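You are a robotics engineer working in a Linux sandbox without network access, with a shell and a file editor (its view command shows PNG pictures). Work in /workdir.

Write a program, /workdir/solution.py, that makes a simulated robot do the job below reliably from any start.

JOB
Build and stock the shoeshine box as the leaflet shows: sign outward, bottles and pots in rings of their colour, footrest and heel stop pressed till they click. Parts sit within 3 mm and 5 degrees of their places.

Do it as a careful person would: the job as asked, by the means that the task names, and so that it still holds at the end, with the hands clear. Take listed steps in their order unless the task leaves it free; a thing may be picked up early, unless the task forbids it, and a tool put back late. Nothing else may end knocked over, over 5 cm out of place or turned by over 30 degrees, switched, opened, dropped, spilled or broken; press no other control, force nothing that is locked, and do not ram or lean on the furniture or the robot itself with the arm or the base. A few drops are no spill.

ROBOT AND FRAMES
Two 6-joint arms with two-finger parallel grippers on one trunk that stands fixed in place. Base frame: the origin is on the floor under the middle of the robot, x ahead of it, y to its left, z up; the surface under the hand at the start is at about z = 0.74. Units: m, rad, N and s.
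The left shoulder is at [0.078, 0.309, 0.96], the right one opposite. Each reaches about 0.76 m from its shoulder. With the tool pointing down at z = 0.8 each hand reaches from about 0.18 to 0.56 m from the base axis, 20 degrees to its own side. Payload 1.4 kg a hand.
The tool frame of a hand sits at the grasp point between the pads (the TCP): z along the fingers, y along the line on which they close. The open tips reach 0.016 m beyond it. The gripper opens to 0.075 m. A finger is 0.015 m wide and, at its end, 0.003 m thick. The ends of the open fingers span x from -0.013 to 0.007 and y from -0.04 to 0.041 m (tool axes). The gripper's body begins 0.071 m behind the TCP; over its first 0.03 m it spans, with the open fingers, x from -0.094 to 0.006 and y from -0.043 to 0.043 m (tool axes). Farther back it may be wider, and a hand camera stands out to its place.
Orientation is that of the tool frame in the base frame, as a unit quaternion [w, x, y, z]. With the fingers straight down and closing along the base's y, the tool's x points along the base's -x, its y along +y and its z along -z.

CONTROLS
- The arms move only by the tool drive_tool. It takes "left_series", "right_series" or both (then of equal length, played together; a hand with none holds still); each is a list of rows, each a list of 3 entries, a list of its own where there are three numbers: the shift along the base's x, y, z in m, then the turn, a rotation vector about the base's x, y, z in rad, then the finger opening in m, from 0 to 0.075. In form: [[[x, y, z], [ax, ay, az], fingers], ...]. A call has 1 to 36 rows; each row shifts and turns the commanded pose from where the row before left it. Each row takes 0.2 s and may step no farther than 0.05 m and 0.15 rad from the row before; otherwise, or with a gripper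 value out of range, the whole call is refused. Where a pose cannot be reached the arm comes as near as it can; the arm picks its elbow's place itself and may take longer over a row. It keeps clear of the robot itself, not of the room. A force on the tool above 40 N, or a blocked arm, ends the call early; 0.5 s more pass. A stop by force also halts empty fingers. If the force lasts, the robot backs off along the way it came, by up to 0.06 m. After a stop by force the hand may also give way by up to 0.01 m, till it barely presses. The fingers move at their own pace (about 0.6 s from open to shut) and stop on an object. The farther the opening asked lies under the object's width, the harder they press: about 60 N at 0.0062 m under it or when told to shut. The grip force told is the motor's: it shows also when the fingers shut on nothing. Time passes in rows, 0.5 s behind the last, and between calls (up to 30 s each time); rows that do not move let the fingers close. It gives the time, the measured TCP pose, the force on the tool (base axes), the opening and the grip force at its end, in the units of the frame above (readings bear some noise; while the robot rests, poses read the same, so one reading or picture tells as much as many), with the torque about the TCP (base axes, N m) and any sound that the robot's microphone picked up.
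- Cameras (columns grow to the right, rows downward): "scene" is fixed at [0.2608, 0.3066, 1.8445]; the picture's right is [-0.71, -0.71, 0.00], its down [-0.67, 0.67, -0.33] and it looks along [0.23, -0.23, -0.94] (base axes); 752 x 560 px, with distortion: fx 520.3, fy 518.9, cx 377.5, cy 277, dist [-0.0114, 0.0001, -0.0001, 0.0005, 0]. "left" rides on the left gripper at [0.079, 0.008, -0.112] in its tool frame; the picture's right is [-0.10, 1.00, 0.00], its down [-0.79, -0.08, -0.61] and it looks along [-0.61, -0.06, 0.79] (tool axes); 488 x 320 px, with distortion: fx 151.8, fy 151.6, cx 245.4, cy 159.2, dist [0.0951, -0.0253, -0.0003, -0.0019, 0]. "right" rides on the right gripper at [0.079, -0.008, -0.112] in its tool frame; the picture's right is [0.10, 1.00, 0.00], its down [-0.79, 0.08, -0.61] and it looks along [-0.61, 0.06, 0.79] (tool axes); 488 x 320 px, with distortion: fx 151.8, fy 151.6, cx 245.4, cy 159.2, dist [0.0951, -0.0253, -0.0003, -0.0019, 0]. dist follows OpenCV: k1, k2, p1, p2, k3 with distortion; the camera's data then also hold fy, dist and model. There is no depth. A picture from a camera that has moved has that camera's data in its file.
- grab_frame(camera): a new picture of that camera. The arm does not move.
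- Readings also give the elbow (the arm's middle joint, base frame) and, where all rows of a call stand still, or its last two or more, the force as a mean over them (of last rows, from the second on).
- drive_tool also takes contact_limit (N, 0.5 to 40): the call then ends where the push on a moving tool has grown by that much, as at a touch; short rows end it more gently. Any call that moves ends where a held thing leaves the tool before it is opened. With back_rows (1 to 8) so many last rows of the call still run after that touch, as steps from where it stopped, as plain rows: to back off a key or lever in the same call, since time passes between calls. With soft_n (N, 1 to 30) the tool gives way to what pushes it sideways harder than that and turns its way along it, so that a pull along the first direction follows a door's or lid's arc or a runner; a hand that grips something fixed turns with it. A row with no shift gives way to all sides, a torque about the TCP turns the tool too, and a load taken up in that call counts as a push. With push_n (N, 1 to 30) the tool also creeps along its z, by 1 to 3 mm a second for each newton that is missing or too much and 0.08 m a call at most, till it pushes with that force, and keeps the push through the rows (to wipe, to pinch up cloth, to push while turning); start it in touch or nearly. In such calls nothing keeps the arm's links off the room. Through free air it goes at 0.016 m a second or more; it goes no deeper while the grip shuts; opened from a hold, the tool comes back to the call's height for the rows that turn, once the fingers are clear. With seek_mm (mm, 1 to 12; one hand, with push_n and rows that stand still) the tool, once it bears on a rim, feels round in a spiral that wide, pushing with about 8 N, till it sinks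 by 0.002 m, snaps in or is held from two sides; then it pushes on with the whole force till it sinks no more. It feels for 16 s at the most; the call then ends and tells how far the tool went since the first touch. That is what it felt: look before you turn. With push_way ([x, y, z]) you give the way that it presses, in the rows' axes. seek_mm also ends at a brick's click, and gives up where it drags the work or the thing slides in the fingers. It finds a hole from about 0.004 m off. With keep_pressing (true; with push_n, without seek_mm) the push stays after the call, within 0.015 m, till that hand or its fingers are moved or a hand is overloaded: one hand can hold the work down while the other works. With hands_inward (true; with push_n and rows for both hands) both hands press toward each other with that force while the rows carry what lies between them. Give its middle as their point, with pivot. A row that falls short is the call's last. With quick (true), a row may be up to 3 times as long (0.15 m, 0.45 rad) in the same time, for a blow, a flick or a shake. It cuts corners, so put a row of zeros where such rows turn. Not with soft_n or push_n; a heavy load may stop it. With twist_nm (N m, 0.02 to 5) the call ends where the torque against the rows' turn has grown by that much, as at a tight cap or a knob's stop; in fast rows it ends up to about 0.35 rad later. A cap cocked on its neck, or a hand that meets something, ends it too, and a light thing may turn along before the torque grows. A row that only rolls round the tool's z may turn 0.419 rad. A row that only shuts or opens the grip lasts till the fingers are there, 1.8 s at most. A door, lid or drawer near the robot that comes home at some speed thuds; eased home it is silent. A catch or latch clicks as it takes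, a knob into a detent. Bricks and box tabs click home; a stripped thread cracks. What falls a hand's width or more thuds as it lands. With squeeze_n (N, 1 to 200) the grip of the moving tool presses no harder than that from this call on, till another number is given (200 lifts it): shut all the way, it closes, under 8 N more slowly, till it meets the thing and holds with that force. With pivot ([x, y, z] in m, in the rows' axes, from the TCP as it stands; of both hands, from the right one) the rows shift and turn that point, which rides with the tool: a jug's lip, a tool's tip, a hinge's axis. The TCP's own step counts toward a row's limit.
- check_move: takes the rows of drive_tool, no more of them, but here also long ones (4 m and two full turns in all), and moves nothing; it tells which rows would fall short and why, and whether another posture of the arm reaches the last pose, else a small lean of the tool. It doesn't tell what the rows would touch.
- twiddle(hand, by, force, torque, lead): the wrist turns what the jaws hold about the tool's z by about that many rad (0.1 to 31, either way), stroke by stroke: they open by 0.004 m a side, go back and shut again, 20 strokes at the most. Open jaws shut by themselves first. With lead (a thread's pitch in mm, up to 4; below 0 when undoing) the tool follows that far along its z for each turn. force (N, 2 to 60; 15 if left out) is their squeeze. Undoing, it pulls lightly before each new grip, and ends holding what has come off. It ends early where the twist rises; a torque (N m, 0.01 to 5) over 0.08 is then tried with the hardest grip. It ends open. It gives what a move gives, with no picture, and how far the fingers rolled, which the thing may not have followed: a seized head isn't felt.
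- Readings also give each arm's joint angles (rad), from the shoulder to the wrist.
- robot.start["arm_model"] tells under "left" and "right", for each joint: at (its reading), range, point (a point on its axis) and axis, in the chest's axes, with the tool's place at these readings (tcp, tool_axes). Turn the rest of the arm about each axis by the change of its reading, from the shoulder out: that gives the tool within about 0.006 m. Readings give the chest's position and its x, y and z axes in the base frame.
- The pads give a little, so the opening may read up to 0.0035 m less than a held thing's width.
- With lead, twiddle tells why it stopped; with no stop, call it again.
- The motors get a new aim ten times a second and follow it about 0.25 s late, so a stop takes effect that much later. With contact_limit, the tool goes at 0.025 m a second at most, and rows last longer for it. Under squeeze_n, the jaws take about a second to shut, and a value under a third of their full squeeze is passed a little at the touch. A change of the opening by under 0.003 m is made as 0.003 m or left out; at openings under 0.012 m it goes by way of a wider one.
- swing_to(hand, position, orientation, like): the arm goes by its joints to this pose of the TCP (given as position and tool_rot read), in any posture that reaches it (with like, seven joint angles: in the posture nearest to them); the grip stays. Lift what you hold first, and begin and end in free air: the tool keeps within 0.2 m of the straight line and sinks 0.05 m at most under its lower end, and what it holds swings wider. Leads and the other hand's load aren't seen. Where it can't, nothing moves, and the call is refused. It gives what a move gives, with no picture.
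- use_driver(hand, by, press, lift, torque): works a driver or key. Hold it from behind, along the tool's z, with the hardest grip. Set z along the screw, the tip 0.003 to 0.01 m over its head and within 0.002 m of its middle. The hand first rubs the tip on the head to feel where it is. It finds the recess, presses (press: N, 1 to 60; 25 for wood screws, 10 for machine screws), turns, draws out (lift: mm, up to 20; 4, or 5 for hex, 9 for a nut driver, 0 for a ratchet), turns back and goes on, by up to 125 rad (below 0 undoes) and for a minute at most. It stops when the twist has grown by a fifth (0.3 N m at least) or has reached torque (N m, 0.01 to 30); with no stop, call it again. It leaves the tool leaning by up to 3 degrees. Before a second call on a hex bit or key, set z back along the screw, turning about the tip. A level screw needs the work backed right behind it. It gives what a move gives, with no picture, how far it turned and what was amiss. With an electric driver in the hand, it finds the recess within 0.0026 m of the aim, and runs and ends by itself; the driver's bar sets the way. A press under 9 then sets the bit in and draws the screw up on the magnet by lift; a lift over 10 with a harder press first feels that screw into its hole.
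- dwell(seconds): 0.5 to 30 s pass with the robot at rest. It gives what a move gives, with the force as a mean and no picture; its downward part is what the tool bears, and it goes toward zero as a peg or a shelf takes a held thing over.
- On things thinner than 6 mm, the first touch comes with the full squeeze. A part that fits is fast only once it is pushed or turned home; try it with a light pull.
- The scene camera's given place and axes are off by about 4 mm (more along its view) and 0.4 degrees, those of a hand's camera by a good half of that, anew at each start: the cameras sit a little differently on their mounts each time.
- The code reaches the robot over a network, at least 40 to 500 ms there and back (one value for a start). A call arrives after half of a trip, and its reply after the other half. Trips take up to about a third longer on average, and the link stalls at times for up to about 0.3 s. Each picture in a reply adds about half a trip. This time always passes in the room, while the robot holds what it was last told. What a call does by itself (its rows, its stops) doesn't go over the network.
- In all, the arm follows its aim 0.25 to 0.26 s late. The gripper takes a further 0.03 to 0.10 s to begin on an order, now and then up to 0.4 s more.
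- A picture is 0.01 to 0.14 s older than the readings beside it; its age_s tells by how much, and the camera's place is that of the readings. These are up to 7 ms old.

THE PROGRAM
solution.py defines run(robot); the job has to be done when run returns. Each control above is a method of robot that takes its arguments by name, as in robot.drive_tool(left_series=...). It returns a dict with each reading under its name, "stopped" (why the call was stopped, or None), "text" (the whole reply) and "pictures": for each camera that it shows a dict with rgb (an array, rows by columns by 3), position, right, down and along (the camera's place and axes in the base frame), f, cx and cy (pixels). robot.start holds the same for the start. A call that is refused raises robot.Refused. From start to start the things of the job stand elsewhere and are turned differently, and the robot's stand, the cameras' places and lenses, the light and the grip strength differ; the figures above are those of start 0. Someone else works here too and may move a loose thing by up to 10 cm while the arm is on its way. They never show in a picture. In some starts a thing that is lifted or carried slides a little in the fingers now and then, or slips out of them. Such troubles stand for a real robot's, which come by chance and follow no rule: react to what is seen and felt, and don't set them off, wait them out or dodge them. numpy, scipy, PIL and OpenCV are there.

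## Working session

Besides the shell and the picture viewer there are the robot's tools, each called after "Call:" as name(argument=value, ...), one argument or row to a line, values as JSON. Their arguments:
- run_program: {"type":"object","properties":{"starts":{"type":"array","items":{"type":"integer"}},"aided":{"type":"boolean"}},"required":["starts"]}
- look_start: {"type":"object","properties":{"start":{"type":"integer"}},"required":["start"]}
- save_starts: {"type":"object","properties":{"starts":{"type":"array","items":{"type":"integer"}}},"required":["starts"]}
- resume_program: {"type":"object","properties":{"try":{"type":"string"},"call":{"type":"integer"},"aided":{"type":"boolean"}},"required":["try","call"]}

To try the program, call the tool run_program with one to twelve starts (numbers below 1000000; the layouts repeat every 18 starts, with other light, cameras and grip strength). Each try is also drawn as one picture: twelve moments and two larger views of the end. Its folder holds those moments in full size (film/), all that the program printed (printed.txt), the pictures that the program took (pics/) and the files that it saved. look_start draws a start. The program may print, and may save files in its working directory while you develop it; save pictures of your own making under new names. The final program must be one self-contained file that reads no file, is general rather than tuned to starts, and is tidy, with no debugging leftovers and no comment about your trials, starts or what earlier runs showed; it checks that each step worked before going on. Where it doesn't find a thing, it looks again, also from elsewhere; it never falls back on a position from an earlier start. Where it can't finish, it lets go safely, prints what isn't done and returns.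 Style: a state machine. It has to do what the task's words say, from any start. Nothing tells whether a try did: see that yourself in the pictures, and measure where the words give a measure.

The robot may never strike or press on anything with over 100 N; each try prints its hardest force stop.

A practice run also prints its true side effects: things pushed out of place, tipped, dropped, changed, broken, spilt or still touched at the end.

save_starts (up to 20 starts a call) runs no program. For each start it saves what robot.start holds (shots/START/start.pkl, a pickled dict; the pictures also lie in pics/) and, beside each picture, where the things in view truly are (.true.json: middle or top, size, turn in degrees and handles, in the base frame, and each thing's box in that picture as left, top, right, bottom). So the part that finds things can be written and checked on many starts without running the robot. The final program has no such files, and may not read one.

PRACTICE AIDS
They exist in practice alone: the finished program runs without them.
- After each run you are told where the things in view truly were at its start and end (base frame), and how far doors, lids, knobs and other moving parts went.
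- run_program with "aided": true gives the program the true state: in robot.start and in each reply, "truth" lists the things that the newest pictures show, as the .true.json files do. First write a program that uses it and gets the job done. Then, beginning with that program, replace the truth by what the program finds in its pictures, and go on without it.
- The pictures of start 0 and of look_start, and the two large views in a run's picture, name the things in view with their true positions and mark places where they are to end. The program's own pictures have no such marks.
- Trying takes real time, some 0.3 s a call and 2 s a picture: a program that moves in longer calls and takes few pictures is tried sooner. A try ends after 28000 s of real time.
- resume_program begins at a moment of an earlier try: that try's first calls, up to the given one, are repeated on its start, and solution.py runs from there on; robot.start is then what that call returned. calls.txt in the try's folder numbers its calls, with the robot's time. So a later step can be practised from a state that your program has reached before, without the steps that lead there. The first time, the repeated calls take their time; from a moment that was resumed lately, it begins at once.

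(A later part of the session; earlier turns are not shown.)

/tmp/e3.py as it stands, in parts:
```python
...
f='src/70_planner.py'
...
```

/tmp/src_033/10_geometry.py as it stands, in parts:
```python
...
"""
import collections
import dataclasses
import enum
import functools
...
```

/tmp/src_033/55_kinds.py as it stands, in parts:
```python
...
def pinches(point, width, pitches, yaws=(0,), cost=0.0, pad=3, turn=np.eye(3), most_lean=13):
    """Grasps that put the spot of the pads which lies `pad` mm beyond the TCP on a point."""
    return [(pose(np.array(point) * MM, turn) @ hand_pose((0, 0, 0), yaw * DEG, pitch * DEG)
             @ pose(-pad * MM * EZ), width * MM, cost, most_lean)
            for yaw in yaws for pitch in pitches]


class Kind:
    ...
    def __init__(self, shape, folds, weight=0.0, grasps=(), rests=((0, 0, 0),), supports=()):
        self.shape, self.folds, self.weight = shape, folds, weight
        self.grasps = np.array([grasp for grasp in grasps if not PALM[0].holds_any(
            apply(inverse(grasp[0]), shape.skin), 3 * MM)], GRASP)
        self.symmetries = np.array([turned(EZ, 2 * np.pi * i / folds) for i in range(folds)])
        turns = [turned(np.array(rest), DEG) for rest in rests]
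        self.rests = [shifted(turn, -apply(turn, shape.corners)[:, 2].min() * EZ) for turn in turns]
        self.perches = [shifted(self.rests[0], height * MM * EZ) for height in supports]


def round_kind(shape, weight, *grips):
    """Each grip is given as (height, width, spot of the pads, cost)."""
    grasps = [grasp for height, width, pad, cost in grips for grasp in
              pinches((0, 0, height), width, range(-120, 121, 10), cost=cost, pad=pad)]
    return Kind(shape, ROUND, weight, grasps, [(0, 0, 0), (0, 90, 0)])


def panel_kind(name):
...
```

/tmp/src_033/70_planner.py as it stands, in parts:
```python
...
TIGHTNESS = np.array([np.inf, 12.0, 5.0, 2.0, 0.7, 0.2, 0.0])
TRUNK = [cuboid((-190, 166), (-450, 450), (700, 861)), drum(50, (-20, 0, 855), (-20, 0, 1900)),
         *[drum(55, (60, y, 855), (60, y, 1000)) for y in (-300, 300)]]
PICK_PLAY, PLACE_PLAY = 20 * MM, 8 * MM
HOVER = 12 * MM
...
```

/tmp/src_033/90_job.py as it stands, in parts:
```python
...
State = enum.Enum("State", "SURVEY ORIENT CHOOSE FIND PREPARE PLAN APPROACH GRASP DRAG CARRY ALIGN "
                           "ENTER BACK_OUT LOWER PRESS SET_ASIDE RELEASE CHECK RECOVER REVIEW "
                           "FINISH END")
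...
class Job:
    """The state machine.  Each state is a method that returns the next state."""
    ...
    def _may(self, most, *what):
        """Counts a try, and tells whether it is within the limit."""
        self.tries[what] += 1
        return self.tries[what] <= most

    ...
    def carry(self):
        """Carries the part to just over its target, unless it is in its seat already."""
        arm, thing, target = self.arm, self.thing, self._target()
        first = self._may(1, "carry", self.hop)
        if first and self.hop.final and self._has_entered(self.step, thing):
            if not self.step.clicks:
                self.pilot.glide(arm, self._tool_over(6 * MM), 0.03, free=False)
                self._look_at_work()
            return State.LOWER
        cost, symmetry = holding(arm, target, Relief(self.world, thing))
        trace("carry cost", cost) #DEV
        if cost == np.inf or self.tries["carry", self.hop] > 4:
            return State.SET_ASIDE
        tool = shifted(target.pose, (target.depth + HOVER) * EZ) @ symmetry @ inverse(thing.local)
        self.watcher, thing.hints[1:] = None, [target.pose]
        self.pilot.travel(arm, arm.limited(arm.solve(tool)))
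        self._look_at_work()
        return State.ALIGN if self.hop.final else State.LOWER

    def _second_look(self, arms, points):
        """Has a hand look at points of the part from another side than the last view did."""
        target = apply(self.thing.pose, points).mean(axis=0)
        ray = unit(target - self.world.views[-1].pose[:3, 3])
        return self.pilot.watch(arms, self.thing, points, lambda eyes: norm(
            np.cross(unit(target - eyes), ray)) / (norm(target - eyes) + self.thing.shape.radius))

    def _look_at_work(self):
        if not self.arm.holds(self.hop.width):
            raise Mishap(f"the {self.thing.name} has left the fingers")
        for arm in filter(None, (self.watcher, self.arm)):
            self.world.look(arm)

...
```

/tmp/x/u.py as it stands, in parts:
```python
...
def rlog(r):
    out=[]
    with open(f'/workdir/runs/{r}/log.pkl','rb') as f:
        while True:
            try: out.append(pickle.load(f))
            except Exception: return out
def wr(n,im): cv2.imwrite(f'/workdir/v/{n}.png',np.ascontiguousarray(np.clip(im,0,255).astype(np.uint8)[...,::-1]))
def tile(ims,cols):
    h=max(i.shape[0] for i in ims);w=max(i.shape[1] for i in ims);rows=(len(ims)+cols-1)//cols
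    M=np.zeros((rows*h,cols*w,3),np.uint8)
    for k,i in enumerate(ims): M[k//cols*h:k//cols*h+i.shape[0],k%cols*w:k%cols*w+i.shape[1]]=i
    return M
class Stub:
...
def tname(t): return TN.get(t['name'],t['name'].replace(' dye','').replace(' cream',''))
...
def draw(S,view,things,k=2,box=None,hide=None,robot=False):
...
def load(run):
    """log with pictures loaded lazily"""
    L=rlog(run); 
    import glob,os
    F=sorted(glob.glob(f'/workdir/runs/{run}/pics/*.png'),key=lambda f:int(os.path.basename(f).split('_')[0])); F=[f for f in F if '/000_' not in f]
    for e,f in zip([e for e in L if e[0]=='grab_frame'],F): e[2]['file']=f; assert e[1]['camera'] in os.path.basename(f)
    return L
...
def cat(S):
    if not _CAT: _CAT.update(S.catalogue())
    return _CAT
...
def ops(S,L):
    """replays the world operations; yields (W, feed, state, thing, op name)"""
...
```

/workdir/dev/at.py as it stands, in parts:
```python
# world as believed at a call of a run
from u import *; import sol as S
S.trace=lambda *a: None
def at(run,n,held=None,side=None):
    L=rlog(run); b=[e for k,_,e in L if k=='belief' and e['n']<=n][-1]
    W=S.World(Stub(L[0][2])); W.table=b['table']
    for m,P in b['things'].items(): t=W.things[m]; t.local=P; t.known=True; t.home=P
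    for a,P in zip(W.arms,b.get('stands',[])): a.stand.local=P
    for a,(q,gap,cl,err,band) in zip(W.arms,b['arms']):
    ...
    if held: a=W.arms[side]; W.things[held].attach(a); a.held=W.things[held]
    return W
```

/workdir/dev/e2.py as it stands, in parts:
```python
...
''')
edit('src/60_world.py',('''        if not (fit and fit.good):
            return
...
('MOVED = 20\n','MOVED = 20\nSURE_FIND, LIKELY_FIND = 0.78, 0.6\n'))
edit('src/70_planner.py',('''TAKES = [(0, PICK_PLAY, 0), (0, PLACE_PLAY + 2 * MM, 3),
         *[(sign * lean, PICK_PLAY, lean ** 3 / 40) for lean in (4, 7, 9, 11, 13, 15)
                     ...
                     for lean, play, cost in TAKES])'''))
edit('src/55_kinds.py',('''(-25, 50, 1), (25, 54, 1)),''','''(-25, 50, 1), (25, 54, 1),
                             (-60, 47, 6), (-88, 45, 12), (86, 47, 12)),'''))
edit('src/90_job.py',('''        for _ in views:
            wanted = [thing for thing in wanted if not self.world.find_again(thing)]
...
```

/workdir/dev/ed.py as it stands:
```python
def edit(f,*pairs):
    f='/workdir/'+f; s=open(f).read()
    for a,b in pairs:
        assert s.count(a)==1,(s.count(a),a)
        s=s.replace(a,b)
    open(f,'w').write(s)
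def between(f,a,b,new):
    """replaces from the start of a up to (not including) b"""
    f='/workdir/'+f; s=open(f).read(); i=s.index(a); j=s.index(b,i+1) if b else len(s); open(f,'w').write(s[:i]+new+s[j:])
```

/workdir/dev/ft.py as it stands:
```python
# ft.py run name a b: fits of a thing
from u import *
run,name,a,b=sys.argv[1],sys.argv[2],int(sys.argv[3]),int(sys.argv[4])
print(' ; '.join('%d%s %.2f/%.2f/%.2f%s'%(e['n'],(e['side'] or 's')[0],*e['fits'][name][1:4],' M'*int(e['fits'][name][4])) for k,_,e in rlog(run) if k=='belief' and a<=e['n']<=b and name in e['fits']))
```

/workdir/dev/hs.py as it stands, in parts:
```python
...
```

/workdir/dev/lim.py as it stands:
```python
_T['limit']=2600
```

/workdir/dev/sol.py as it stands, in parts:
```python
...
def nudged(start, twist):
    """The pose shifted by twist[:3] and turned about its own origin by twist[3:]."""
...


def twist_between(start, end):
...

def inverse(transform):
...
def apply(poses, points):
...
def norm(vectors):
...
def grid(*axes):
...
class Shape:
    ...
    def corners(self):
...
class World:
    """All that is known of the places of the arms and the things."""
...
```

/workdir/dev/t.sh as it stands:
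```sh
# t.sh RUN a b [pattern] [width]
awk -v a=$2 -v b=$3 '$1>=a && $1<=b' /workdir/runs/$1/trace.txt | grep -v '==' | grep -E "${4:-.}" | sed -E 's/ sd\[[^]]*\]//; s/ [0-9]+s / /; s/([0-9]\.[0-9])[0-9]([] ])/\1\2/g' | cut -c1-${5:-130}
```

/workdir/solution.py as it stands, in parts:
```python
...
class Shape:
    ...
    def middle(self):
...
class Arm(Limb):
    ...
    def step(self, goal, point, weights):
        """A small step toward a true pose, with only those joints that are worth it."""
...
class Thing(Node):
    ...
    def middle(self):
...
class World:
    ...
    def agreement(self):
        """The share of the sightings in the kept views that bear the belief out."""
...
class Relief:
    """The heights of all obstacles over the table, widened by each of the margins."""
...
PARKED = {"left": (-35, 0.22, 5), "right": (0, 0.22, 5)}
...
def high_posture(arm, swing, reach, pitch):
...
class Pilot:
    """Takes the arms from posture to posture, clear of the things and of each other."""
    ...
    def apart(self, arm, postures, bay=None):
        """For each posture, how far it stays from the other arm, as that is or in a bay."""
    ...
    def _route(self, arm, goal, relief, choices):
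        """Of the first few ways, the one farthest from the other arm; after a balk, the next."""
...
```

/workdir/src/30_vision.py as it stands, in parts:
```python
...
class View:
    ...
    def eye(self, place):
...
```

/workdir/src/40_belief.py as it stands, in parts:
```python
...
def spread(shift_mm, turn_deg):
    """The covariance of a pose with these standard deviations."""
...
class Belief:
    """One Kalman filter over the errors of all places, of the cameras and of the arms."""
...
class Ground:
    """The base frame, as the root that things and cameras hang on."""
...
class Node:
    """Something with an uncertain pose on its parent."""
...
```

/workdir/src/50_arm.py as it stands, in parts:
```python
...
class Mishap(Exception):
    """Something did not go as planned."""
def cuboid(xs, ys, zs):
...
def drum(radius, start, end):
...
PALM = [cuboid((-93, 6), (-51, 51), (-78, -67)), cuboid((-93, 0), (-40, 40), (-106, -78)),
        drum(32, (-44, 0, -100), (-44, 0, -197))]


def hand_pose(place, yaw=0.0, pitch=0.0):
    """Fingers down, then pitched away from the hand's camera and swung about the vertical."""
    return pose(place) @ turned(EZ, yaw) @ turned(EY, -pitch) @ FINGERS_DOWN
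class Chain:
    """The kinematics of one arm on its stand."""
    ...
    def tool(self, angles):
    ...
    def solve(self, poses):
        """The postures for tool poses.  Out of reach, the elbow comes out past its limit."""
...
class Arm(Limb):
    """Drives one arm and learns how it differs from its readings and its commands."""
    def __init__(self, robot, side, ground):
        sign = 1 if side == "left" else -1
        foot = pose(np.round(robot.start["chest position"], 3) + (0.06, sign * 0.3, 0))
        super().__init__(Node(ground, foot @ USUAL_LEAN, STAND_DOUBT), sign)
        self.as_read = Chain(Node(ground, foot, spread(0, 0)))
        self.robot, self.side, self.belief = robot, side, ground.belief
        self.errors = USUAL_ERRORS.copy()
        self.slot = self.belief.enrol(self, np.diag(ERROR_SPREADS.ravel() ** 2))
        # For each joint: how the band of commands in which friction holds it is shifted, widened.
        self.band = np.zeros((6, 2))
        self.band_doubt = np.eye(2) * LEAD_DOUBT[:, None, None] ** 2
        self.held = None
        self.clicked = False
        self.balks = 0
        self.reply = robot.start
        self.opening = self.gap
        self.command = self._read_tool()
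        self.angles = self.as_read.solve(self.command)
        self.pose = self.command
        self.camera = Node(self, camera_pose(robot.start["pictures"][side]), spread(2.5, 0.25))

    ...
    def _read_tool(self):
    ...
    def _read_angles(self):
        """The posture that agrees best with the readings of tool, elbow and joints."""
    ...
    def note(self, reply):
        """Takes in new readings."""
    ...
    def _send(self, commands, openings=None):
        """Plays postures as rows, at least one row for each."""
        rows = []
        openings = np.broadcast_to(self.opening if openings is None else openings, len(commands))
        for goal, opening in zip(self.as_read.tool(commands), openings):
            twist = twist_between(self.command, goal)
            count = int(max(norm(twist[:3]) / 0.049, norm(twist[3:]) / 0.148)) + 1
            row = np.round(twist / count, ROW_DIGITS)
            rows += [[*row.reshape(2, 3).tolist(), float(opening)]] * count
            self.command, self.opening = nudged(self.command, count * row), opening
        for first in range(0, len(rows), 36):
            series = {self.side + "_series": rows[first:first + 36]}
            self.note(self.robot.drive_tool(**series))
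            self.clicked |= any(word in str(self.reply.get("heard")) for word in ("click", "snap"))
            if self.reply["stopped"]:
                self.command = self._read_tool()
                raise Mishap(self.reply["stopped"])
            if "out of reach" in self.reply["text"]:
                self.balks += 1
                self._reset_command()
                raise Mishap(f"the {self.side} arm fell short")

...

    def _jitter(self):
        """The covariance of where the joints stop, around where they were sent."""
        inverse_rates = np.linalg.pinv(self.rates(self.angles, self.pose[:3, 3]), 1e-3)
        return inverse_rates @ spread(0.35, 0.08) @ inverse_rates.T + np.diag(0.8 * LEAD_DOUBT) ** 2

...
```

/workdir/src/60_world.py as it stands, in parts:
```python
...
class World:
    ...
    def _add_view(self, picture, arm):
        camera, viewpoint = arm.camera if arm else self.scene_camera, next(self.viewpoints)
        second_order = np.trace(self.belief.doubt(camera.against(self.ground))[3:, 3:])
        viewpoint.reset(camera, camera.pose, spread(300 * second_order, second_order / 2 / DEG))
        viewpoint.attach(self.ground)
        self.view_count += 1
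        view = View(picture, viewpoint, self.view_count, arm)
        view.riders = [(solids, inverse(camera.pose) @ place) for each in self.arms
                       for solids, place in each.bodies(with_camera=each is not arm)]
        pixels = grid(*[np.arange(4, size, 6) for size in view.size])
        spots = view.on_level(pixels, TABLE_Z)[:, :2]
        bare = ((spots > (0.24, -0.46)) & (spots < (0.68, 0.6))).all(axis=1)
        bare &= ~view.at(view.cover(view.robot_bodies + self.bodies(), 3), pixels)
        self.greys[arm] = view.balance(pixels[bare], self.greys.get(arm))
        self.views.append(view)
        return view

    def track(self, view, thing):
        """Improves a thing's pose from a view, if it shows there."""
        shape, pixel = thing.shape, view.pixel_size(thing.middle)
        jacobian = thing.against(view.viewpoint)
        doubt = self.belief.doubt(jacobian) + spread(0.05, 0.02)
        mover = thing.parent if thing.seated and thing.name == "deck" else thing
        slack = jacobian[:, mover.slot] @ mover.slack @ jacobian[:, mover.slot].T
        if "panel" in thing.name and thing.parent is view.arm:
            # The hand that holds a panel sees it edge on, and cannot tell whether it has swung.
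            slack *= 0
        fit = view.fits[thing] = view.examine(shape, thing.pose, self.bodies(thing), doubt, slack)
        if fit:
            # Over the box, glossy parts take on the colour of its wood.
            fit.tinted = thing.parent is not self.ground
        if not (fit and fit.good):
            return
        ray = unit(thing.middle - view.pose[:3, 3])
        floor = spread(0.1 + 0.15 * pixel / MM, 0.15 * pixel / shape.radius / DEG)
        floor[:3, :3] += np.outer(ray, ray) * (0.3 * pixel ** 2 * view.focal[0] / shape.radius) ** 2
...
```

```bash
cd /workdir/dev && export OMP_NUM_THREADS=1 OPENBLAS_NUM_THREADS=1; cat > mv.py <<'EOF'
# "moved" verdicts on held things: jump in hand, error without and with
from u import *; import glob, sol as S
C=cat(S)
for run in [r.split('/')[-1] for a in sys.argv[1:] for r in sorted(glob.glob(f'/workdir/runs/{a}_*'))]:
    held=None; prev=None; out=[]; ch=S.Chain(S.Node(S.Ground(S.Belief()),np.eye(4),S.spread(0,0)))
    for k,kw,e in rlog(run):
        if k=='trace': state=e['a'][1]
        if k=='op' and e['name']=='take': held=e['args'][1][1]; side=e['args'][0][1]; prev=None; pitch=np.degrees(np.arctan2(-e['args'][2][2,0],-e['args'][2][2,2]))
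        if k=='op' and e['name'] in('leave','lose'): held=None
        if k=='grab_frame': truth=e.get('truth',[])
        if k=='belief' and held:
            i=side=='right'; ch.stand.local=e['stands'][i]; T=ch.tool(e['arms'][i][0]); P=e['things'][held]; f=e['fits'].get(held)
            mid=lambda n,P: S.apply(P,C[n].shape.middle)[0]
            c=[t for t in truth if held.startswith(tname(t))]; t=min(c,key=lambda t:S.norm(t['centre']-mid(held,P)),default=None); fr=[t for t in truth if tname(t)=='frame']
            if f and f[4] and prev is not None and t:
                o=mid('frame',e['things']['frame'])-fr[0]['centre'] if fr else 0
                a,b=(S.norm(mid(held,Q)-t['centre']-o)*1e3 for Q in(T@prev,P)); ang=np.degrees(S.norm(S.twist_between(T@prev,P)[3:]))
                if abs(a-b)>1: out.append('%d %s %s p%.0f %s %.0f° %.1f>%.1f%s'%(e['n'],held[:9],state[:2],pitch,'own' if e['side']==side else 'W',ang,a,b,' BAD'*int(b>a)))
            prev=S.inverse(T)@P
    if out: print(run[1:3]+run[9:],'; '.join(out[:8]))
EOF
python mv.py 032 033
```

```text
3236 57 sign pane LO p-10 W 1° 9.6>15.4 BAD; 118 sign pane AL p10 W 2° 8.8>1.8; 139 sign pane BA p10 own 2° 0.4>3.4 BAD; 546 dauber 1 LO p40 own 1° 1.0>4.4 BAD; 557 dauber 1 LO p40 own 4° 2.4>8.5 BAD; 561 dauber 1 LO p40 W 4° 8.7>1.2
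3238 433 deck CA p5 own 6° 4.0>1.0
3239 172 sign pane AL p20 W 4° 23.9>10.0; 306 long pane EN p10 own 6° 1.9>4.6 BAD; 689 white bot LO p10 own 6° 0.9>3.3 BAD
3241 97 long pane AL p40 W 10° 8.2>0.6
3242 211 deck CA p10 own 9° 205.2>202.6
325 92 long pane AL p40 W 5° 6.8>0.6; 199 deck CA p10 own 6° 190.8>188.2
3252 232 deck CA p15 own 3° 2.8>1.5; 456 dauber 2 LO p30 W 15° 12.8>2.3
3253 218 deck CA p10 own 6° 2.2>0.9
3337 215 deck CA p20 own 4° 3.6>1.1; 436 dauber 1 LO p10 own 7° 0.5>3.5 BAD; 508 dauber 2 EN p30 own 2° 2.6>1.3
3342 109 end panel CA p-0 own 4° 0.9>5.5 BAD; 111 end panel AL p-0 W 4° 5.5>0.5
335 93 long pane AL p40 W 12° 11.1>2.0; 221 deck AL p15 W 7° 3.5>1.8
3362 50 sign pane AL p10 W 2° 13.2>0.7; 103 long pane EN p10 own 6° 0.6>2.7 BAD; 143 long pane LO p10 own 4° 1.3>2.7 BAD; 161 long pane AL p10 W 9° 6.3>0.8; 331 deck LO p20 own 4° 4.5>0.9
3363 39 sign pane AL p20 W 3° 3.6>1.6; 99 long pane LO p-0 own 5° 1.0>3.1 BAD
3364 446 white bot LO p10 own 5° 1.4>2.9 BAD; 534 dauber 2 LO p30 own 3° 4.3>1.3
3365 480 dauber 2 LO p20 W 0° 9.5>0.6; 483 dauber 2 LO p20 W 0° 9.5>2.8
3366 58 sign pane AL p-0 own 8° 1.2>4.6 BAD; 72 sign pane EN p-0 W 5° 7.6>1.7
3368 385 black bot CA p-20 own 8° 2.3>9.1 BAD; 439 black bot AL p-20 own 7° 2.4>8.5 BAD; 441 black bot AL p-20 W 6° 9.8>2.9; 445 black bot AL p-20 own 6° 1.7>8.6 BAD; 460 black bot AL p-20 own 7° 3.0>9.0 BAD; 465 black bot AL p-20 W 5° 9.3>2.1; 469 black bot AL p-20 own 6° 2.0>8.6 BAD; 474 black bot EN p-20 W 2° 8.8>2.1
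```

```bash
cd /workdir/dev && export OMP_NUM_THREADS=1 OPENBLAS_NUM_THREADS=1; python - <<'EOF'
from ed import *
edit('src/60_world.py',
('''        if "panel" in thing.name and thing.parent is view.arm:
            # The hand that holds a panel sees it edge on, and cannot tell whether it has swung.
            slack *= 0
''','''        if thing.kind.slim and thing.parent is view.arm:
            # The hand sees such a part edge on or end on, which hardly shows how it has swung.
            slack /= 25
'''),
('''        pixels = grid(*[np.arange(4, size, 6) for size in view.size])
''','''        view.riders.append((TRUNK, inverse(camera.pose)))
        pixels = grid(*[np.arange(4, size, 6) for size in view.size])
'''))
edit('src/70_planner.py',
('''TRUNK = [cuboid((-190, 166), (-450, 450), (700, 861)), drum(50, (-20, 0, 855), (-20, 0, 1900)),
         *[drum(55, (60, y, 855), (60, y, 1000)) for y in (-300, 300)]]
''',''))
edit('src/50_arm.py',
('''        drum(32, (-44, 0, -100), (-44, 0, -197))]
''','''        drum(32, (-44, 0, -100), (-44, 0, -197))]
TRUNK = [*[cuboid((-190, 166), (y, y + 150), (700, 861)) for y in range(-450, 450, 150)],
         *[drum(55, (60, y, 855), (60, y, 1000)) for y in (-300, 300)],
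         drum(50, (-20, 0, 855), (-20, 0, 1900))]
'''))
edit('src/55_kinds.py',
('''        self.shape, self.folds, self.weight = shape, folds, weight
''','''        self.shape, self.folds, self.weight = shape, folds, weight
        self.slim = np.ptp(shape.corners[:, 2]) > 1.5 * np.ptp(shape.corners[:, 1])
'''),
('''    """Each grip is given as (height, width, spot of the pads, cost)."""
    grasps = [grasp for height, width, pad, cost in grips for grasp in
              pinches((0, 0, height), width, range(-120, 121, 10), cost=cost, pad=pad)]
''','''    """Each grip is given as (height, width, spot of the pads, cost)."""
    grasps = []
    for (height, width, pad, cost), pitch in itertools.product(grips, range(-120, 121, 10)):
        seen_end_on = np.exp(-((pitch + 35) / 20) ** 2)
        grasps += pinches((0, 0, height), width, [pitch], cost=cost + 4 * seen_end_on, pad=pad)
'''))
EOF
./t.sh 033_start62 594 648 "" 150; echo; ./t.sh 033_start62 830 840 "" 150; echo; ./t.sh 033_start65 591 640 "" 150
```

```text
594 check [-1.1 -0.2 0.0] [0.2 0.5 -0.0] fit 0.7 err[1.4 -0.2 0.3] tilt 0
594 hop left True 0.1 white bottle [-0.3 0.5 93.0] 10.00
600 grasp off [1.6 7.4 9.1] [0.0 -0.5 1.2]
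602 grasp off [-0.3 4.2 9.9] [-0.1 -0.6 0.7]
604 grasp off [0.4 3.3 10.9] [-0.3 -0.7 0.6]
606 grasp off [1.7 0.9 12.7] [-0.6 -1.0 0.6]
606 mishap the white bottle is not between the fingers
607 hop left True 0.3 white bottle [-0.5 0.9 92.8] 20.00
612 grasp off [0.3 2.6 10.0] [-0.9 -0.4 0.2]
614 grasp off [2.5 -1.1 11.9] [-1.4 -0.7 0.2]
614 mishap the white bottle is not between the fingers
615 hop left True 0.4 white bottle [0.0 1.6 70.9] 10.00
620 grasp off [-0.4 1.5 8.7] [-0.8 -0.4 0.2]
622 grasp off [-0.3 1.6 8.5] [-0.9 -0.3 0.2]
624 grasp off [2.1 -1.8 11.2] [-1.4 -0.7 0.2]
626 grasp off [2.1 -1.6 11.1] [-1.4 -0.7 0.2]
627 gap 28.9 30.00
628 carry cost inf
628 carry cost 0.02
630 straighten [10.2 5.6 0.0] [0.2 -1.3 0.0] 4.1 fit 0.8 err[2.5 0.7 0.5] tilt 1
632 straighten [3.3 5.3 0.3] [0.2 -0.6 -0.0] 2.2 fit 0.8 err[1.7 1.1 0.3] tilt 1
636 seated 0.7 fit 0.8 err[1.9 0.5 0.3] tilt 1
639 hop left True 0.6 white bottle [0.0 3.1 70.5] 20.00
644 grasp off [1.7 6.9 10.4] [0.3 -0.3 1.0]
644 mishap the white bottle is not between the fingers
645 hop left True 0.6 white bottle [0.0 1.5 92.6] 30.00

830 check [0.8 1.4 1.4] [-0.2 0.0 0.7] fit 0.7 err[0.1 0.5 -0.4] tilt 0
830 hop left True 2.1 pillar 1 [-1.1 2.0 57.9] 50.00
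837 grasp off [1.4 6.0 11.4] [-0.3 0.1 0.7]
837 mishap the pillar 1 is not between the fingers
838 hop right True 2.2 pillar 2 [-2.2 0.6 57.9] 50.00

591 check [-0.9 -0.7 1.4] [0.0 -0.2 0.3] fit 0.8 err[0.0 0.7 -0.4] tilt 0
591 hop left True 1.6 pillar 2 [-1.4 1.4 58.3] 40.00
597 grasp off [-0.2 -0.8 0.1] [-0.2 -0.0 -0.2]
598 gap 21.6 24.00
599 carry cost 1.18
601 align [0.7 -1.8 -4.3] [-0.8 -0.8 -0.0] 4.8 fit 0.8 err[-0.2 1.9 0.4] tilt 1
603 align [-0.8 -0.1 -0.0] [-0.2 -0.0 -0.0] 1.5 fit 0.8 err[-0.2 1.7 0.1] tilt 1
605 entered 1.2 fit 0.8 err[0.5 1.1 0.7] tilt 1
607 watch right pillar 2 [0.7 0.4 0.2 -1.7 0.1 0.0] 1.85
609 align [1.2 -1.3 -1.1] [-0.9 -1.2 -0.0] 4.1 fit 0.9 err[0.0 0.8 0.1] tilt 1
612 align [-0.2 1.4 0.9] [-0.1 -0.2 -0.0] 2.8 fit 0.8 err[0.9 1.5 0.1] tilt 0
615 align [0.3 1.0 0.3] [0.0 -0.7 0.0] 2.1 fit 0.9 err[0.6 1.0 0.7] tilt 0
618 align [0.0 0.2 0.2] [-0.1 -0.6 -0.0] 0.9 fit 0.8 err[0.9 1.7 0.8] tilt 0
621 entered -0.3 fit 0.8 err[0.9 1.5 0.3] tilt 1
624 align [-0.1 0.8 -0.5] [-0.3 -1.3 -0.0] 2.3 fit 0.9 err[0.8 0.8 0.6] tilt 1
627 align [0.6 -0.0 0.6] [-0.4 -0.0 -0.0] 1.0 fit 0.9 err[0.3 0.7 0.4] tilt 1
630 entered -0.4 fit 0.8 err[0.2 0.7 0.4] tilt 0
633 align [5.5 -0.5 0.5] [-0.6 -0.8 -0.0] 9.9 fit 0.8 err[0.2 1.6 0.6] tilt 1
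636 align [0.9 -0.0 -0.0] [-0.2 -0.3 -0.0] 1.7 fit 0.8 err[0.4 1.3 0.0] tilt 0
639 align [-0.2 -0.8 -0.3] [-0.6 0.1 -0.0] 1.7 fit 0.8 err[0.2 0.9 0.4] tilt 1
```

```bash
cd /workdir/dev && export OMP_NUM_THREADS=1 OPENBLAS_NUM_THREADS=1; ./t.sh 033_start62 0 1010 "hop|grasp off|text" 120 | awk '/hop/{printf "\n%s %s %s %s:",$1,$3,$6,$7} /grasp off/{printf " %s",$6} /text/{printf " <%s>",$0}' | cut -c1-260 | grep -E "^[0-9]+ left"; python - <<'EOF'
from u import *; import sol as S
L=rlog('033_start62'); n=0
W=S.World(Stub(L[0][2])); a=W.arms[0]
for k,kw,r in L[1:]:
    if k=='belief': band=r['arms'][0][4]
    if k in('trace','op','belief'): continue
    n+=1
    if 'left_series' in kw:
        for row in kw['left_series']: a.command=S.nudged(a.command,np.r_[row[0],row[1]])
        a.reply=r
        if r['stopped']: print(n,r['text'].split('\n')[-6:-2],r['stopped']); a.command=a._read_tool()
        if 520<n<548 or 596<n<612: print(n,len(kw['left_series']),(a.as_read.solve(a.command)-a._read_angles())*1e3,band[:,0]*1e3,r['left_wrist_force'])
EOF
```

```text
24 left sign panel: -0.1] -0.3] -0.6] <36    text stopped in row 7 (left hand): the held thing left the tool; the commanded pose is now the measured one>
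39 left sign panel: 0.1]
80 left long panel: -0.6] -0.8]
186 left end panel: 0.6] 0.2]
250 left end panel: 0.3]
297 left deck [7.3: 0.3]
518 left black bottle: 1.9] 1.5] 0.0] <532    text stopped in row 9 (left hand): the held thing left the tool; the commanded pose is now the measured one>
594 left white bottle: 9.1] 9.9] 10.9] 12.7]
607 left white bottle: 10.0] 11.9]
615 left white bottle: 8.7] 8.5] 11.2] 11.1]
639 left white bottle: 10.4]
645 left white bottle: 8.7] 4.6] 2.3] 2.0]
830 left pillar 1: 11.4]
36 ['right_joint angles: [-0.003, -0.106, 0.0, 1.92, 1.25, 1.566, -0.007]', 'right_elbow: [0.0519, -0.2999, 1.2221]', "left joints allow a turn about the tool's z of: [3.665, -0.524]", 'chest position: [0.0, -0.0001, 0.9601]'] stopped in row 7 (left hand): the held thing left the tool; the commanded pose is now the measured one
521 25 [  3.2  -11.37 -12.79  17.15  -2.53   0.7 ] [-1.4  -1.87 -0.89  2.69 -1.4   0.49] [1.6, -2.6, -0.6]
522 1 [ 1.16 -6.85 -3.95  5.35 -0.72  0.31] [-1.4  -1.87 -0.89  2.69 -1.4   0.49] [2.0, -4.1, 1.1]
524 11 [ 2.8  -6.56 -9.99  0.1  -1.06 -0.76] [ 1.07 -1.53 -2.09  5.1  -0.97  0.29] [0.6, 0.5, 0.3]
526 6 [  1.91  -6.02 -10.35   5.26   1.91   0.05] [ 1.12 -1.02 -3.1   2.89 -0.74  0.23] [-0.5, -0.4, 0.1]
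528 6 [ 0.26 -5.77 -5.55  4.14 -2.94  0.32] [ 1.01 -0.34 -4.54  3.18  0.11  0.2 ] [1.9, -3.6, 0.7]
530 1 [ 0.46 -6.25 -4.46  2.74  1.15  0.21] [ 0.9  -0.17 -4.28  2.85 -0.64  0.18] [-0.4, 0.2, -0.7]
532 ['right_joint angles: [-0.009, -0.314, 0.0, 1.361, 0.496, 1.524, 0.017]', 'right_elbow: [-0.0018, -0.2991, 1.2111]', "left joints allow a turn about the tool's z of: [2.269, -1.92]", 'chest position: [0.0, -0.0001, 0.9601]'] stopped in row 9 (left hand): the held thing left the tool; the commanded pose is now the measured one
532 25 [ 0.35  0.41 -0.8   0.52 -0.87 -0.4 ] [ 0.9  -0.17 -4.28  2.85 -0.64  0.18] [-3.0, 3.6, -1.1]
534 1 [ 1.27 -7.68 -8.55  4.66 -0.6   0.02] [ 0.9  -0.17 -4.28  2.85 -0.64  0.18] [-2.6, 2.6, -0.2]
536 23 [ 26.48  25.41 -72.98  36.54   6.84  -6.5 ] [ 0.9  -0.17 -4.28  2.85 -0.64  0.18] [-0.3, -0.2, -0.1]
597 1 [ 7.45 -9.11 -4.41  7.22  4.24  4.15] [ 3.75  4.85 -5.63  6.43  2.43 -1.89] [-1.2, 1.9, 0.3]
599 11 [ 13.54 -46.52  27.9    6.63  12.76  13.78] [ 5.19 -3.5  -3.6   5.89  4.24  4.82] [0.4, -1.2, -0.3]
601 9 [ 12.38 -49.47  28.26   5.18   4.26   6.95] [ 6.83 -6.26  0.07  5.28  3.34  7.09] [2.2, -3.5, 0.9]
603 9 [  8.79 -52.03  25.53   5.83  17.14  13.42] [ 8.19 -9.55  2.46  4.73  3.    6.36] [2.4, -2.6, -0.3]
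605 9 [ 10.86 -54.41  20.21   3.97  10.42  10.17] [  7.37 -11.7    4.36   4.26   7.97   8.3 ] [1.4, -2.0, -0.4]
608 13 [ 13.95 -37.13  -7.7   23.99   2.86   8.7 ] [  8.13 -13.36   5.96   3.81   7.15   7.44] [-0.7, -0.1, 0.0]
609 1 [ 12.01 -18.86   1.71   7.07   3.53   6.29] [  8.13 -13.36   5.96   3.81   7.15   7.44] [-2.3, 1.0, -0.3]
611 11 [ 11.94 -54.2   25.23   2.23  -0.67   6.03] [  8.32 -12.51   1.32   7.41   3.86   5.93] [-0.8, -0.2, -0.2]
```

```bash
cd /workdir/dev && export OMP_NUM_THREADS=1 OPENBLAS_NUM_THREADS=1; cat > co.py <<'EOF'
# offset of the bookkept command from the reading, by stretch between stops
from u import *; import sol as S, glob
for run in [r.split('/')[-1] for a in sys.argv[1:] for r in sorted(glob.glob(f'/workdir/runs/{a}_*'))]:
    L=rlog(run); g=S.Ground(S.Belief())
    for side in('left','right'):
        a=S.Arm(Stub(L[0][2]),side,g); n=0; seg=[('start',[])]
        for k,kw,r in L[1:]:
            if k in('trace','op','belief'): continue
            n+=1
            if k=='swing_to' and kw['hand']==side: a.command=a._read_tool(); seg.append(('swing%d'%n,[]))
            if side+'_series' in kw:
                for row in kw[side+'_series']: a.command=S.nudged(a.command,np.r_[row[0],row[1]])
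                a.reply=r
                if r['stopped']: a.command=a._read_tool(); seg.append(('stop%d'%n,[]))
                else: seg[-1][1].append(S.twist_between(a._read_tool(),a.command)*1e3)
        if len(seg)>1: print(run,side,' '.join('%s%s'%(k,np.median(v,0).round().astype(int)) for k,v in seg[:6] if len(v)>3))
EOF
python co.py 033 032
```

```text
033_start37 right start[ 1  1  3  4 -5  0] swing682[ 0  0  1  4 -3  1]
033_start39 left start[ 1  0  3 -5 -8  1] stop646[ 1 -1  2 -3 -3  1]
033_start42 right start[  2   1   4   7 -10  -2] stop492[ 2  0  3  3 -6 -2]
033_start62 left start[ 1  1  2  1 -9  2] stop36[ 2 -1  3 -2 -9 -2] stop532[  3   5  13  -3 -10  20]
033_start62 right start[  2   0   3   2 -11   0] stop358[  3   2   4   9 -12   2] stop405[  3   0   3   4 -11   4] stop919[ 1  1  3  5 -7  0]
033_start63 left start[ 2  0  3 -2 -9  1] stop434[ 1 -1  3 -5 -7 -1]
033_start64 right start[ 2  1  2  4 -5  0] stop318[ 1  1  3  3 -5  0]
033_start66 right start[ 1  2  3  5 -4  2]
032_start37 right start[ 1  1  2  3 -6 -1] swing875[ 1  0  1  2 -4  2]
032_start38 left start[ 1 -1  3  0 -5 -2] swing494[ 1  1  1  0 -6  1]
032_start5 left start[ 1 -1  3 -1 -7  0] swing260[  4  -1   9   5 -21  -1] stop307[ 1 -1  1 -1 -3  2]
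032_start5 right start[ 1  0  3  3 -9 -4] swing201[ 1 -1  3  3 -9  1]
```

```bash
cd /workdir/dev && export OMP_NUM_THREADS=1 OPENBLAS_NUM_THREADS=1; python - <<'EOF'
from ed import *
between('src/50_arm.py','''            if self.reply["stopped"]:
''','    def _jitter','''            if self.reply["stopped"] or "out of reach" in self.reply["text"]:
                self.command, self.adrift = self._read_tool(), True
                self.balks += not self.reply["stopped"]
                raise Mishap(self.reply["stopped"] or f"the {self.side} arm fell short")

    def _reset_command(self):
        """Makes the commanded pose known again, by sending the arm to where it is."""
        here = self._read_tool()
        position, orientation, like = (list(self.reply[f"{self.side}_{name}"])
                                       for name in ("position", "tool_rot", "joint angles"))
        with contextlib.suppress(self.robot.Refused):
            self.note(self.robot.swing_to(hand=self.side, position=position,
                                          orientation=orientation, like=like))
            self.command, self.adrift = here, False

''')
edit('src/50_arm.py',
('''        self.clicked = False
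        self.balks = 0
''','''        self.clicked = self.adrift = False
        self.balks = 0
'''),
('''        """Plays postures as rows, at least one row for each."""
''','''        """Plays postures as rows, at least one row for each."""
        if self.adrift:
            self._reset_command()
'''))
edit('src/10_geometry.py',('import collections\n','import collections\nimport contextlib\n'))
EOF
./t.sh 033_start63 168 200 "" 150; echo; ./t.sh 033_start61 652 735 "" 150 | grep -v "grasp off"
```

```text
168 check [0.2 -0.6 0.0] [-0.5 0.1 0.5] fit 0.8 err[-0.2 -0.4 -0.1] tilt 0
168 hop left True 2.3 end panel 1 [-27.0 0.0 35.0] -0.00
172    view left deck moved 0.97/0.94/0.34
174 grasp off [2.9 -0.3 1.6] [-0.0 -0.3 0.6]
176 grasp off [0.5 0.5 1.0] [0.3 0.1 0.2]
177 gap 5.1 6.00
178 carry cost 2.31
180    view left long panel 0.45/0.75/0.77
180 watch right end panel 1 [0.8 0.6 0.3 -2.0 0.2 0.1] 2.10
182 align [10.4 1.6 -2.0] [-0.6 -5.9 -1.7] 16.6 fit 0.6 err[2.0 0.2 2.1] tilt 3
185 align [0.5 -0.2 5.6] [1.1 2.7 0.1] 6.1 fit 0.8 err[0.9 -0.1 1.1] tilt 8
188 align [-0.6 -0.2 0.1] [0.6 0.1 0.1] 1.2 fit 0.8 err[1.3 0.5 0.8] tilt 5
190    view right rack moved 0.67/0.83/0.28
191    view left rack moved 0.61/0.96/0.73, long panel 0.42/0.77/0.69
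191 entered 8.9 2.0 fit 0.8 err[0.9 0.1 0.6] tilt 3
194    view left rack moved 0.62/0.96/0.72
194 entered 9.2 10.5 fit 0.8 err[1.6 -0.0 0.2] tilt 0
194 straighten [0.6 -0.0 0.0] [0.2 0.5 -0.2] 0.9 fit 0.8 err[1.6 -0.0 0.2] tilt 0
194 mishap the end panel 1 is far off its way
196 carry cost inf
196 carry cost 0.03
198 straighten [0.8 0.2 0.0] [0.5 0.3 -0.9] 1.0 fit 0.6 err[1.4 1.9 2.2] tilt 1
200 seated 3.5 fit 0.5 err[0.9 1.8 1.4] tilt 1
200 straighten [0.6 2.7 0.0] [0.9 -0.2 0.1] 1.4 fit 0.5 err[0.9 1.8 1.4] tilt 1

652 hop left True 1.6 heel stop [-9.4 0.0 27.4] -45.00
659 gap 37.0 40.00
660 carry cost 1.06
663    view left black bottle 0.41/0.21/0.51
663 watch right heel stop [0.8 0.6 -0.2 -1.4 0.3 0.2] 2.27
665 align [-0.3 -0.8 -7.5] [-0.2 -0.3 -0.0] 4.0 fit 0.76
667    view right heel stop moved 0.51/0.70/0.99
668 align [0.6 -0.1 0.6] [-0.0 -0.3 0.0] 1.0 fit 0.49
671 entered 4.2 fit 0.48
671 straighten [1.0 0.9 0.0] [0.7 -1.5 -0.0] 2.9 fit 0.48
673    view right heel stop 0.59/0.27/0.91
674    view left black bottle 0.61/0.19/0.57
674 straighten [0.7 0.4 2.4] [0.0 0.1 0.0] 1.4 fit 0.51
676    view right heel stop 0.66/0.28/0.88
677    view left black bottle 0.59/0.15/0.53
677 seated 1.4 fit 0.46
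679 press 14 False 1.68
680 press 22 False 1.63
684 check [-0.2 0.9 -1.2] [0.8 0.9 0.2] fit 0.75
684 hop left True 0.5 heel stop [0.0 0.0 31.3] -0.00
691 gap 38.9 40.00
692 straighten [0.4 -0.2 0.1] [7.1 0.6 0.1] 8.9 fit 0.76
694    view left brown bottle 0.64/0.35/0.73
694 straighten [0.6 0.5 -1.1] [1.5 -0.1 -0.2] 2.3 fit 0.72
698 seated 1.8 fit 0.60
699 press 14 False 1.95
700 press 22 False 1.81
701 press 30 False 1.71
702 press 35 False 1.68
703 press 39 False 1.67
706 watch left heel stop [-0.4 0.5 -0.1 -0.6 0.6 1.0] 1.40
708 check [0.0 -0.3 -0.7] [-0.6 0.7 -1.5] fit 0.80
708 hop left True 0.5 heel stop [-1.2 0.0 31.2] 5.00
713    view left heel stop moved 0.75/0.70/0.98
715    view left heel stop moved 0.76/0.66/0.96
718 gap 38.9 40.00
719 straighten [0.7 -2.8 0.2] [8.8 0.7 -6.8] 12.0 fit 0.88
721 straighten [0.2 -0.3 -0.7] [1.1 -0.1 -0.2] 1.5 fit 0.78
723 seated 3.8 fit 0.85
724 press 14 False 3.89
725 press 22 False 3.63
726 press 30 False 3.64
727 press 35 False 3.34
728    text heard: snap
728 press 39 True 2.44
731 watch left heel stop [-0.3 0.5 -0.1 -0.6 0.6 1.0] 1.40
733 check [-0.1 -1.6 0.6] [-0.3 -0.3 -0.6] fit 0.84
733 watch left deck [-0.2 0.5 -0.4 -0.1 0.1 0.9] 0.26
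```

```bash
cd /workdir/dev && export OMP_NUM_THREADS=1 OPENBLAS_NUM_THREADS=1; (cd ..; ./build.sh dev/rec.py dev/lim.py); python - <<'EOF'
from at import *
for n in (180,194):
    W=at('033_start63',n,'end panel 1',0); a=W.arms[0]; print(a.posture,a.angles,a.errors[0],np.degrees(np.arctan2(-S.inverse(a.held.local)[2,0],-S.inverse(a.held.local)[2,2])))
EOF
python hs.py 033_start61 676 731 heel footrest | cut -c1-140; python ft.py 033_start61 "heel stop" 684 724;  python ov.py 033_start61 3.5 "heel stop" 684 690 692 694 696 698 717 719 721 723
```

```text
[-0.22  1.09 -0.78 -0.26 -0.01  0.11] [-0.22  1.08 -0.79 -0.22 -0.03  0.02] [-0.01  0.    0.01 -0.04  0.02  0.09] -0.9266403445118304
[-0.23  1.24 -0.99 -0.15 -0.01  0.09] [-0.22  1.23 -1.   -0.11 -0.03 -0.  ] [-0.01  0.    0.01 -0.04  0.02  0.09] -5.192531694996926
676 r footr [435 194 881] y-88 t0
677 l footr [435 194 881] y-88 t0
678 drive r 21 [ 286.2 -304.6  982.4] [0.1, 0.9, -0.1]
679 drive l 10 [423.4 242.6 906.8] [1.4, 1.7, 0.8]
680 drive l 13 [423.2 242.5 906.8] [0.2, -0.7, 1.4]
681 drive l 3 [423.3 242.7 906.9] [1.3, 0.4, 0.5]
682 drive l 8 [422.7 242.5 940.5] [0.3, 0.1, -0.7]
683 r 
684 l 
685 drive l 36 [414.5 237.  945.5] [5.5, -0.4, 0.4]
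686 drive l 10 [436.7 227.7 956.9] [1.8, 0.8, 0.8]
687 drive l 1 [436.8 227.8 956.8] [1.9, -0.1, 1.7]
688 l 
689 drive l 11 [437.4 227.8 916.2] [0.1, -0.6, -0.7]
690 l 
691 drive l 1 [437.3 227.9 916.2] [-1.6, 1.0, 0.0]
692 l 
693 drive l 15 [436.7 224.7 916.6] [-0.4, 0.5, 0.0]
694 l 
695 drive l 8 [436.8 224.1 916.6] [0.9, 0.1, 0.6]
696 l 
697 drive l 7 [436.6 224.9 915.7] [-1.9, 1.5, 1.8]
698 l 
699 drive l 10 [436.9 224.5 915.8] [0.9, -0.3, 4.6]
700 drive l 13 [437.1 225.3 915.7] [0.3, -0.8, 4.0]
701 drive l 16 [437.1 224.9 915.6] [-0.1, -0.5, 3.9]
702 drive l 18 [437.1 225.1 915.6] [0.9, -0.4, 4.0]
703 drive l 20 [437.1 224.9 915.6] [1.5, -1.5, 3.7]
704 drive l 3 [437.  225.3 915.7] [-0.1, -0.6, -0.8]
705 drive l 8 [436.4 225.2 949.2] [0.5, 0.5, 0.3]
706 l 
707 drive l 25 [511.6 183.4 930.1] [0.8, -0.2, -0.6]
708 l 
709 drive l 26 [436.3 228.8 956.3] [-1.9, 0.0, -1.7]
710 drive l 1 [436.5 228.9 956.3] [0.4, -0.1, -0.4]
711 l 
712 drive l 11 [438.2 228.8 917. ] [-1.1, -1.2, 0.2]
713 l 
714 drive l 13 [435.3 234.5 918.2] [1.5, -0.5, -0.5]
715 l 
716 drive l 9 [439.1 235.2 920.3] [1.4, 0.2, 0.0]
717 l 
718 drive l 1 [437.1 235.6 920.1] [-0.5, 0.1, 0.4]
719 l 
720 drive l 18 [437.8 229.  921.2] [0.9, 1.0, 1.4]
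721 l 
722 drive l 7 [437.7 229.7 920.4] [-1.6, -0.2, 1.2]
723 l 
724 drive l 10 [437.9 230.2 920.5] [-1.1, 1.2, 2.6]
725 drive l 13 [437.9 230.4 920.3] [0.4, -0.1, 2.5]
726 drive l 16 [437.9 230.7 920.3] [2.0, -0.6, 2.9]
727 drive l 18 [437.9 230.7 920. ] [-1.5, 0.5, 3.3]
728 drive l 20 [437.8 231.3 919. ] [-0.5, -0.6, 1.4]
729 drive l 3 [437.9 232.  919.3] [1.0, 0.8, 0.2]
730 drive l 8 [436.8 232.6 955.3] [1.1, 0.2, 0.6]
731 l 
684l 0.75/0.77/1.00 ; 688l 0.64/0.73/0.97 ; 690l 0.59/0.78/0.96 ; 692l 0.76/0.75/0.99 ; 694l 0.72/0.79/0.98 ; 696l 0.60/0.80/0.97 ; 698l 0.60/0.81/0.97 ; 706l 0.54/0.78/0.97 ; 708l 0.80/0.56/0.92 ; 711l 0.67/0.70/0.96 ; 713l 0.75/0.70/0.98 M ; 715l 0.76/0.66/0.96 M ; 717l 0.78/0.66/0.96 ; 719l 0.88/0.67/0.96 ; 721l 0.78/0.70/0.97 ; 723l 0.85/0.68/0.93
(714, 1248, 3)
```

View /workdir/v/ov.png

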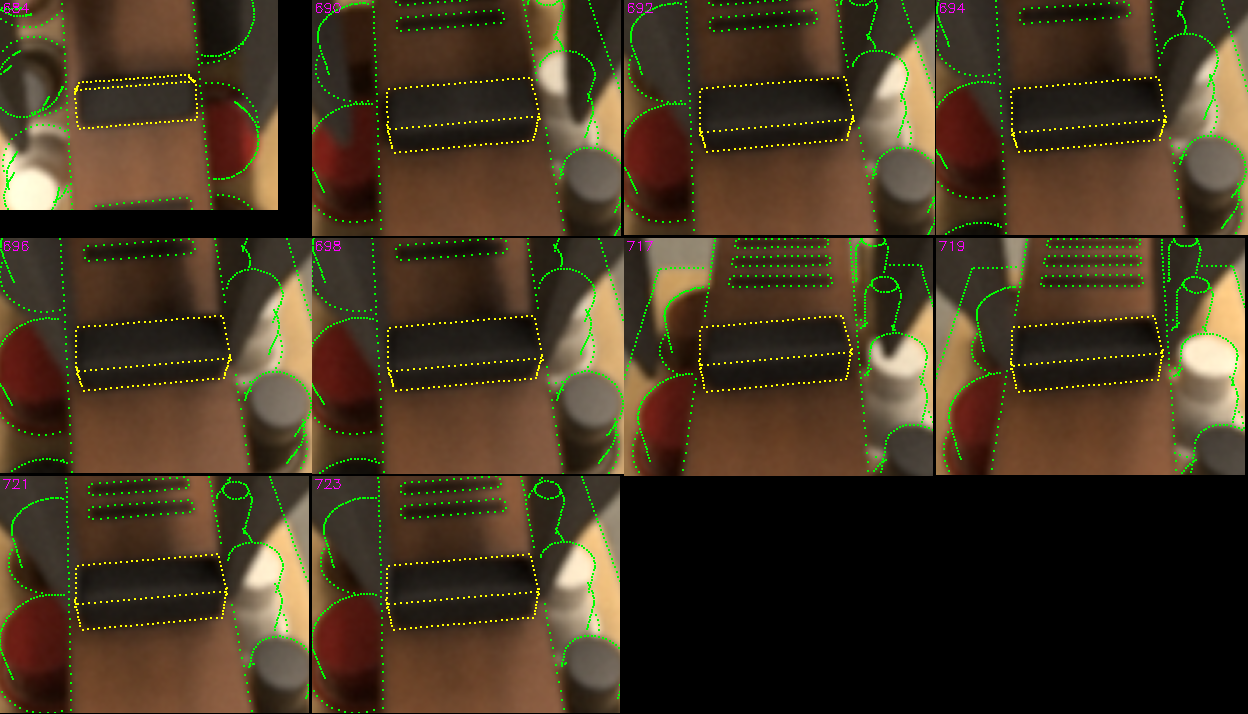

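```bash
cd /workdir/dev && export OMP_NUM_THREADS=1 OPENBLAS_NUM_THREADS=1; python - <<'EOF'
from ed import *
edit('src/90_job.py',
('''                self._look_at_work()
            return State.LOWER
        cost, symmetry''','''                self._look_at_work()
            if not self.step.clicks or self.tries["refit", self.step]:
                return State.LOWER
            if self._may(2, "press", self.step):
                return State.PRESS
        cost, symmetry'''))
EOF
cd ..; ./build.sh; cp solution.py /tmp/final_a.py; grep -nE "trace|report\(|cheat|seen\(self|dbg|DEV" solution.py | grep -v np.trace; awk 'length>100' solution.py; cd dev; cat > t8.py <<'EOF'
from at import *
import itertools
W=at('033_start66',82,'sign panel',0); P=S.Pilot(W); l,r=W.arms
for b in range(5):
    r.balks=b; t=time.time(); p=P._route(r,S.high_posture(r,*S.PARKED['right']),S.Relief(W),4); print((P.apart(r,p)*1e3).round(),time.time()-t)
for run,n,name,side in (('033_start66',53,'sign panel',0),('033_start63',180,'end panel 1',0),('033_start61',663,'heel stop',0)):
    W=at(run,n,name,side); J=S.Job(W.robot); J.world=W; J.pilot=S.Pilot(W); J.thing=W.things[name]; a=W.arms[side]; o=W.arms[1-side]
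    class V: pose=a.camera.pose
    W.views.append(V); o.follow=lambda p: print(p[-1],J.pilot.apart(o,p[-1:])); W.look=lambda a: 1
    c=J.thing.shape.corners; t=time.time(); J._second_look([o],c[c[:,2]<J.thing.shape.middle[2]]); print(time.time()-t)
ims=[]
for W,r,st,th,op in ops(S,load('033_start68')):
    if op=='look' and r.n<24 and len(ims)<12: ims.append(draw(S,W.views[-1],[],1 if W.views[-1].arm else .57,robot=True))
    if op=='find_all': print([t.name for t in W.things.values() if not t.known],W.agreement()); break
wr('ov',tile(ims,3))
EOF
python t8.py
```

```text
[24. 20. 18. 18. 17. 20. 27. 37. 48. 57. 60. 60. 60. 60. 60. 60. 60.] 0.1322624683380127
[24. 11.  6.  8. 24. 30. 39. 47. 60. 60. 60. 60. 60.] 0.14028477668762207
[24. 11.  6.  8. 24. 30. 39. 47. 60. 60. 60. 60. 60.] 0.15323352813720703
[24. 11.  6.  8. 24. 30. 39. 47. 60. 60. 60. 60. 60.] 0.17537784576416016
[24.  9.  2.  5.  9. 17. 29. 39. 60. 60. 60. 60. 60. 60. 60. 60. 60. 60. 60.] 0.20682692527770996
[ 0.95 -0.11  1.02 -1.93  0.31  0.18] [0.06]
1.3141000270843506
[ 0.89  0.57  0.38 -1.87  0.59  0.37] [0.06]
0.4258410930633545
[ 0.89  0.64 -0.22 -1.23  0.78  0.58] [0.06]
0.3766050338745117
['full rack'] 0.9908256880733946
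```

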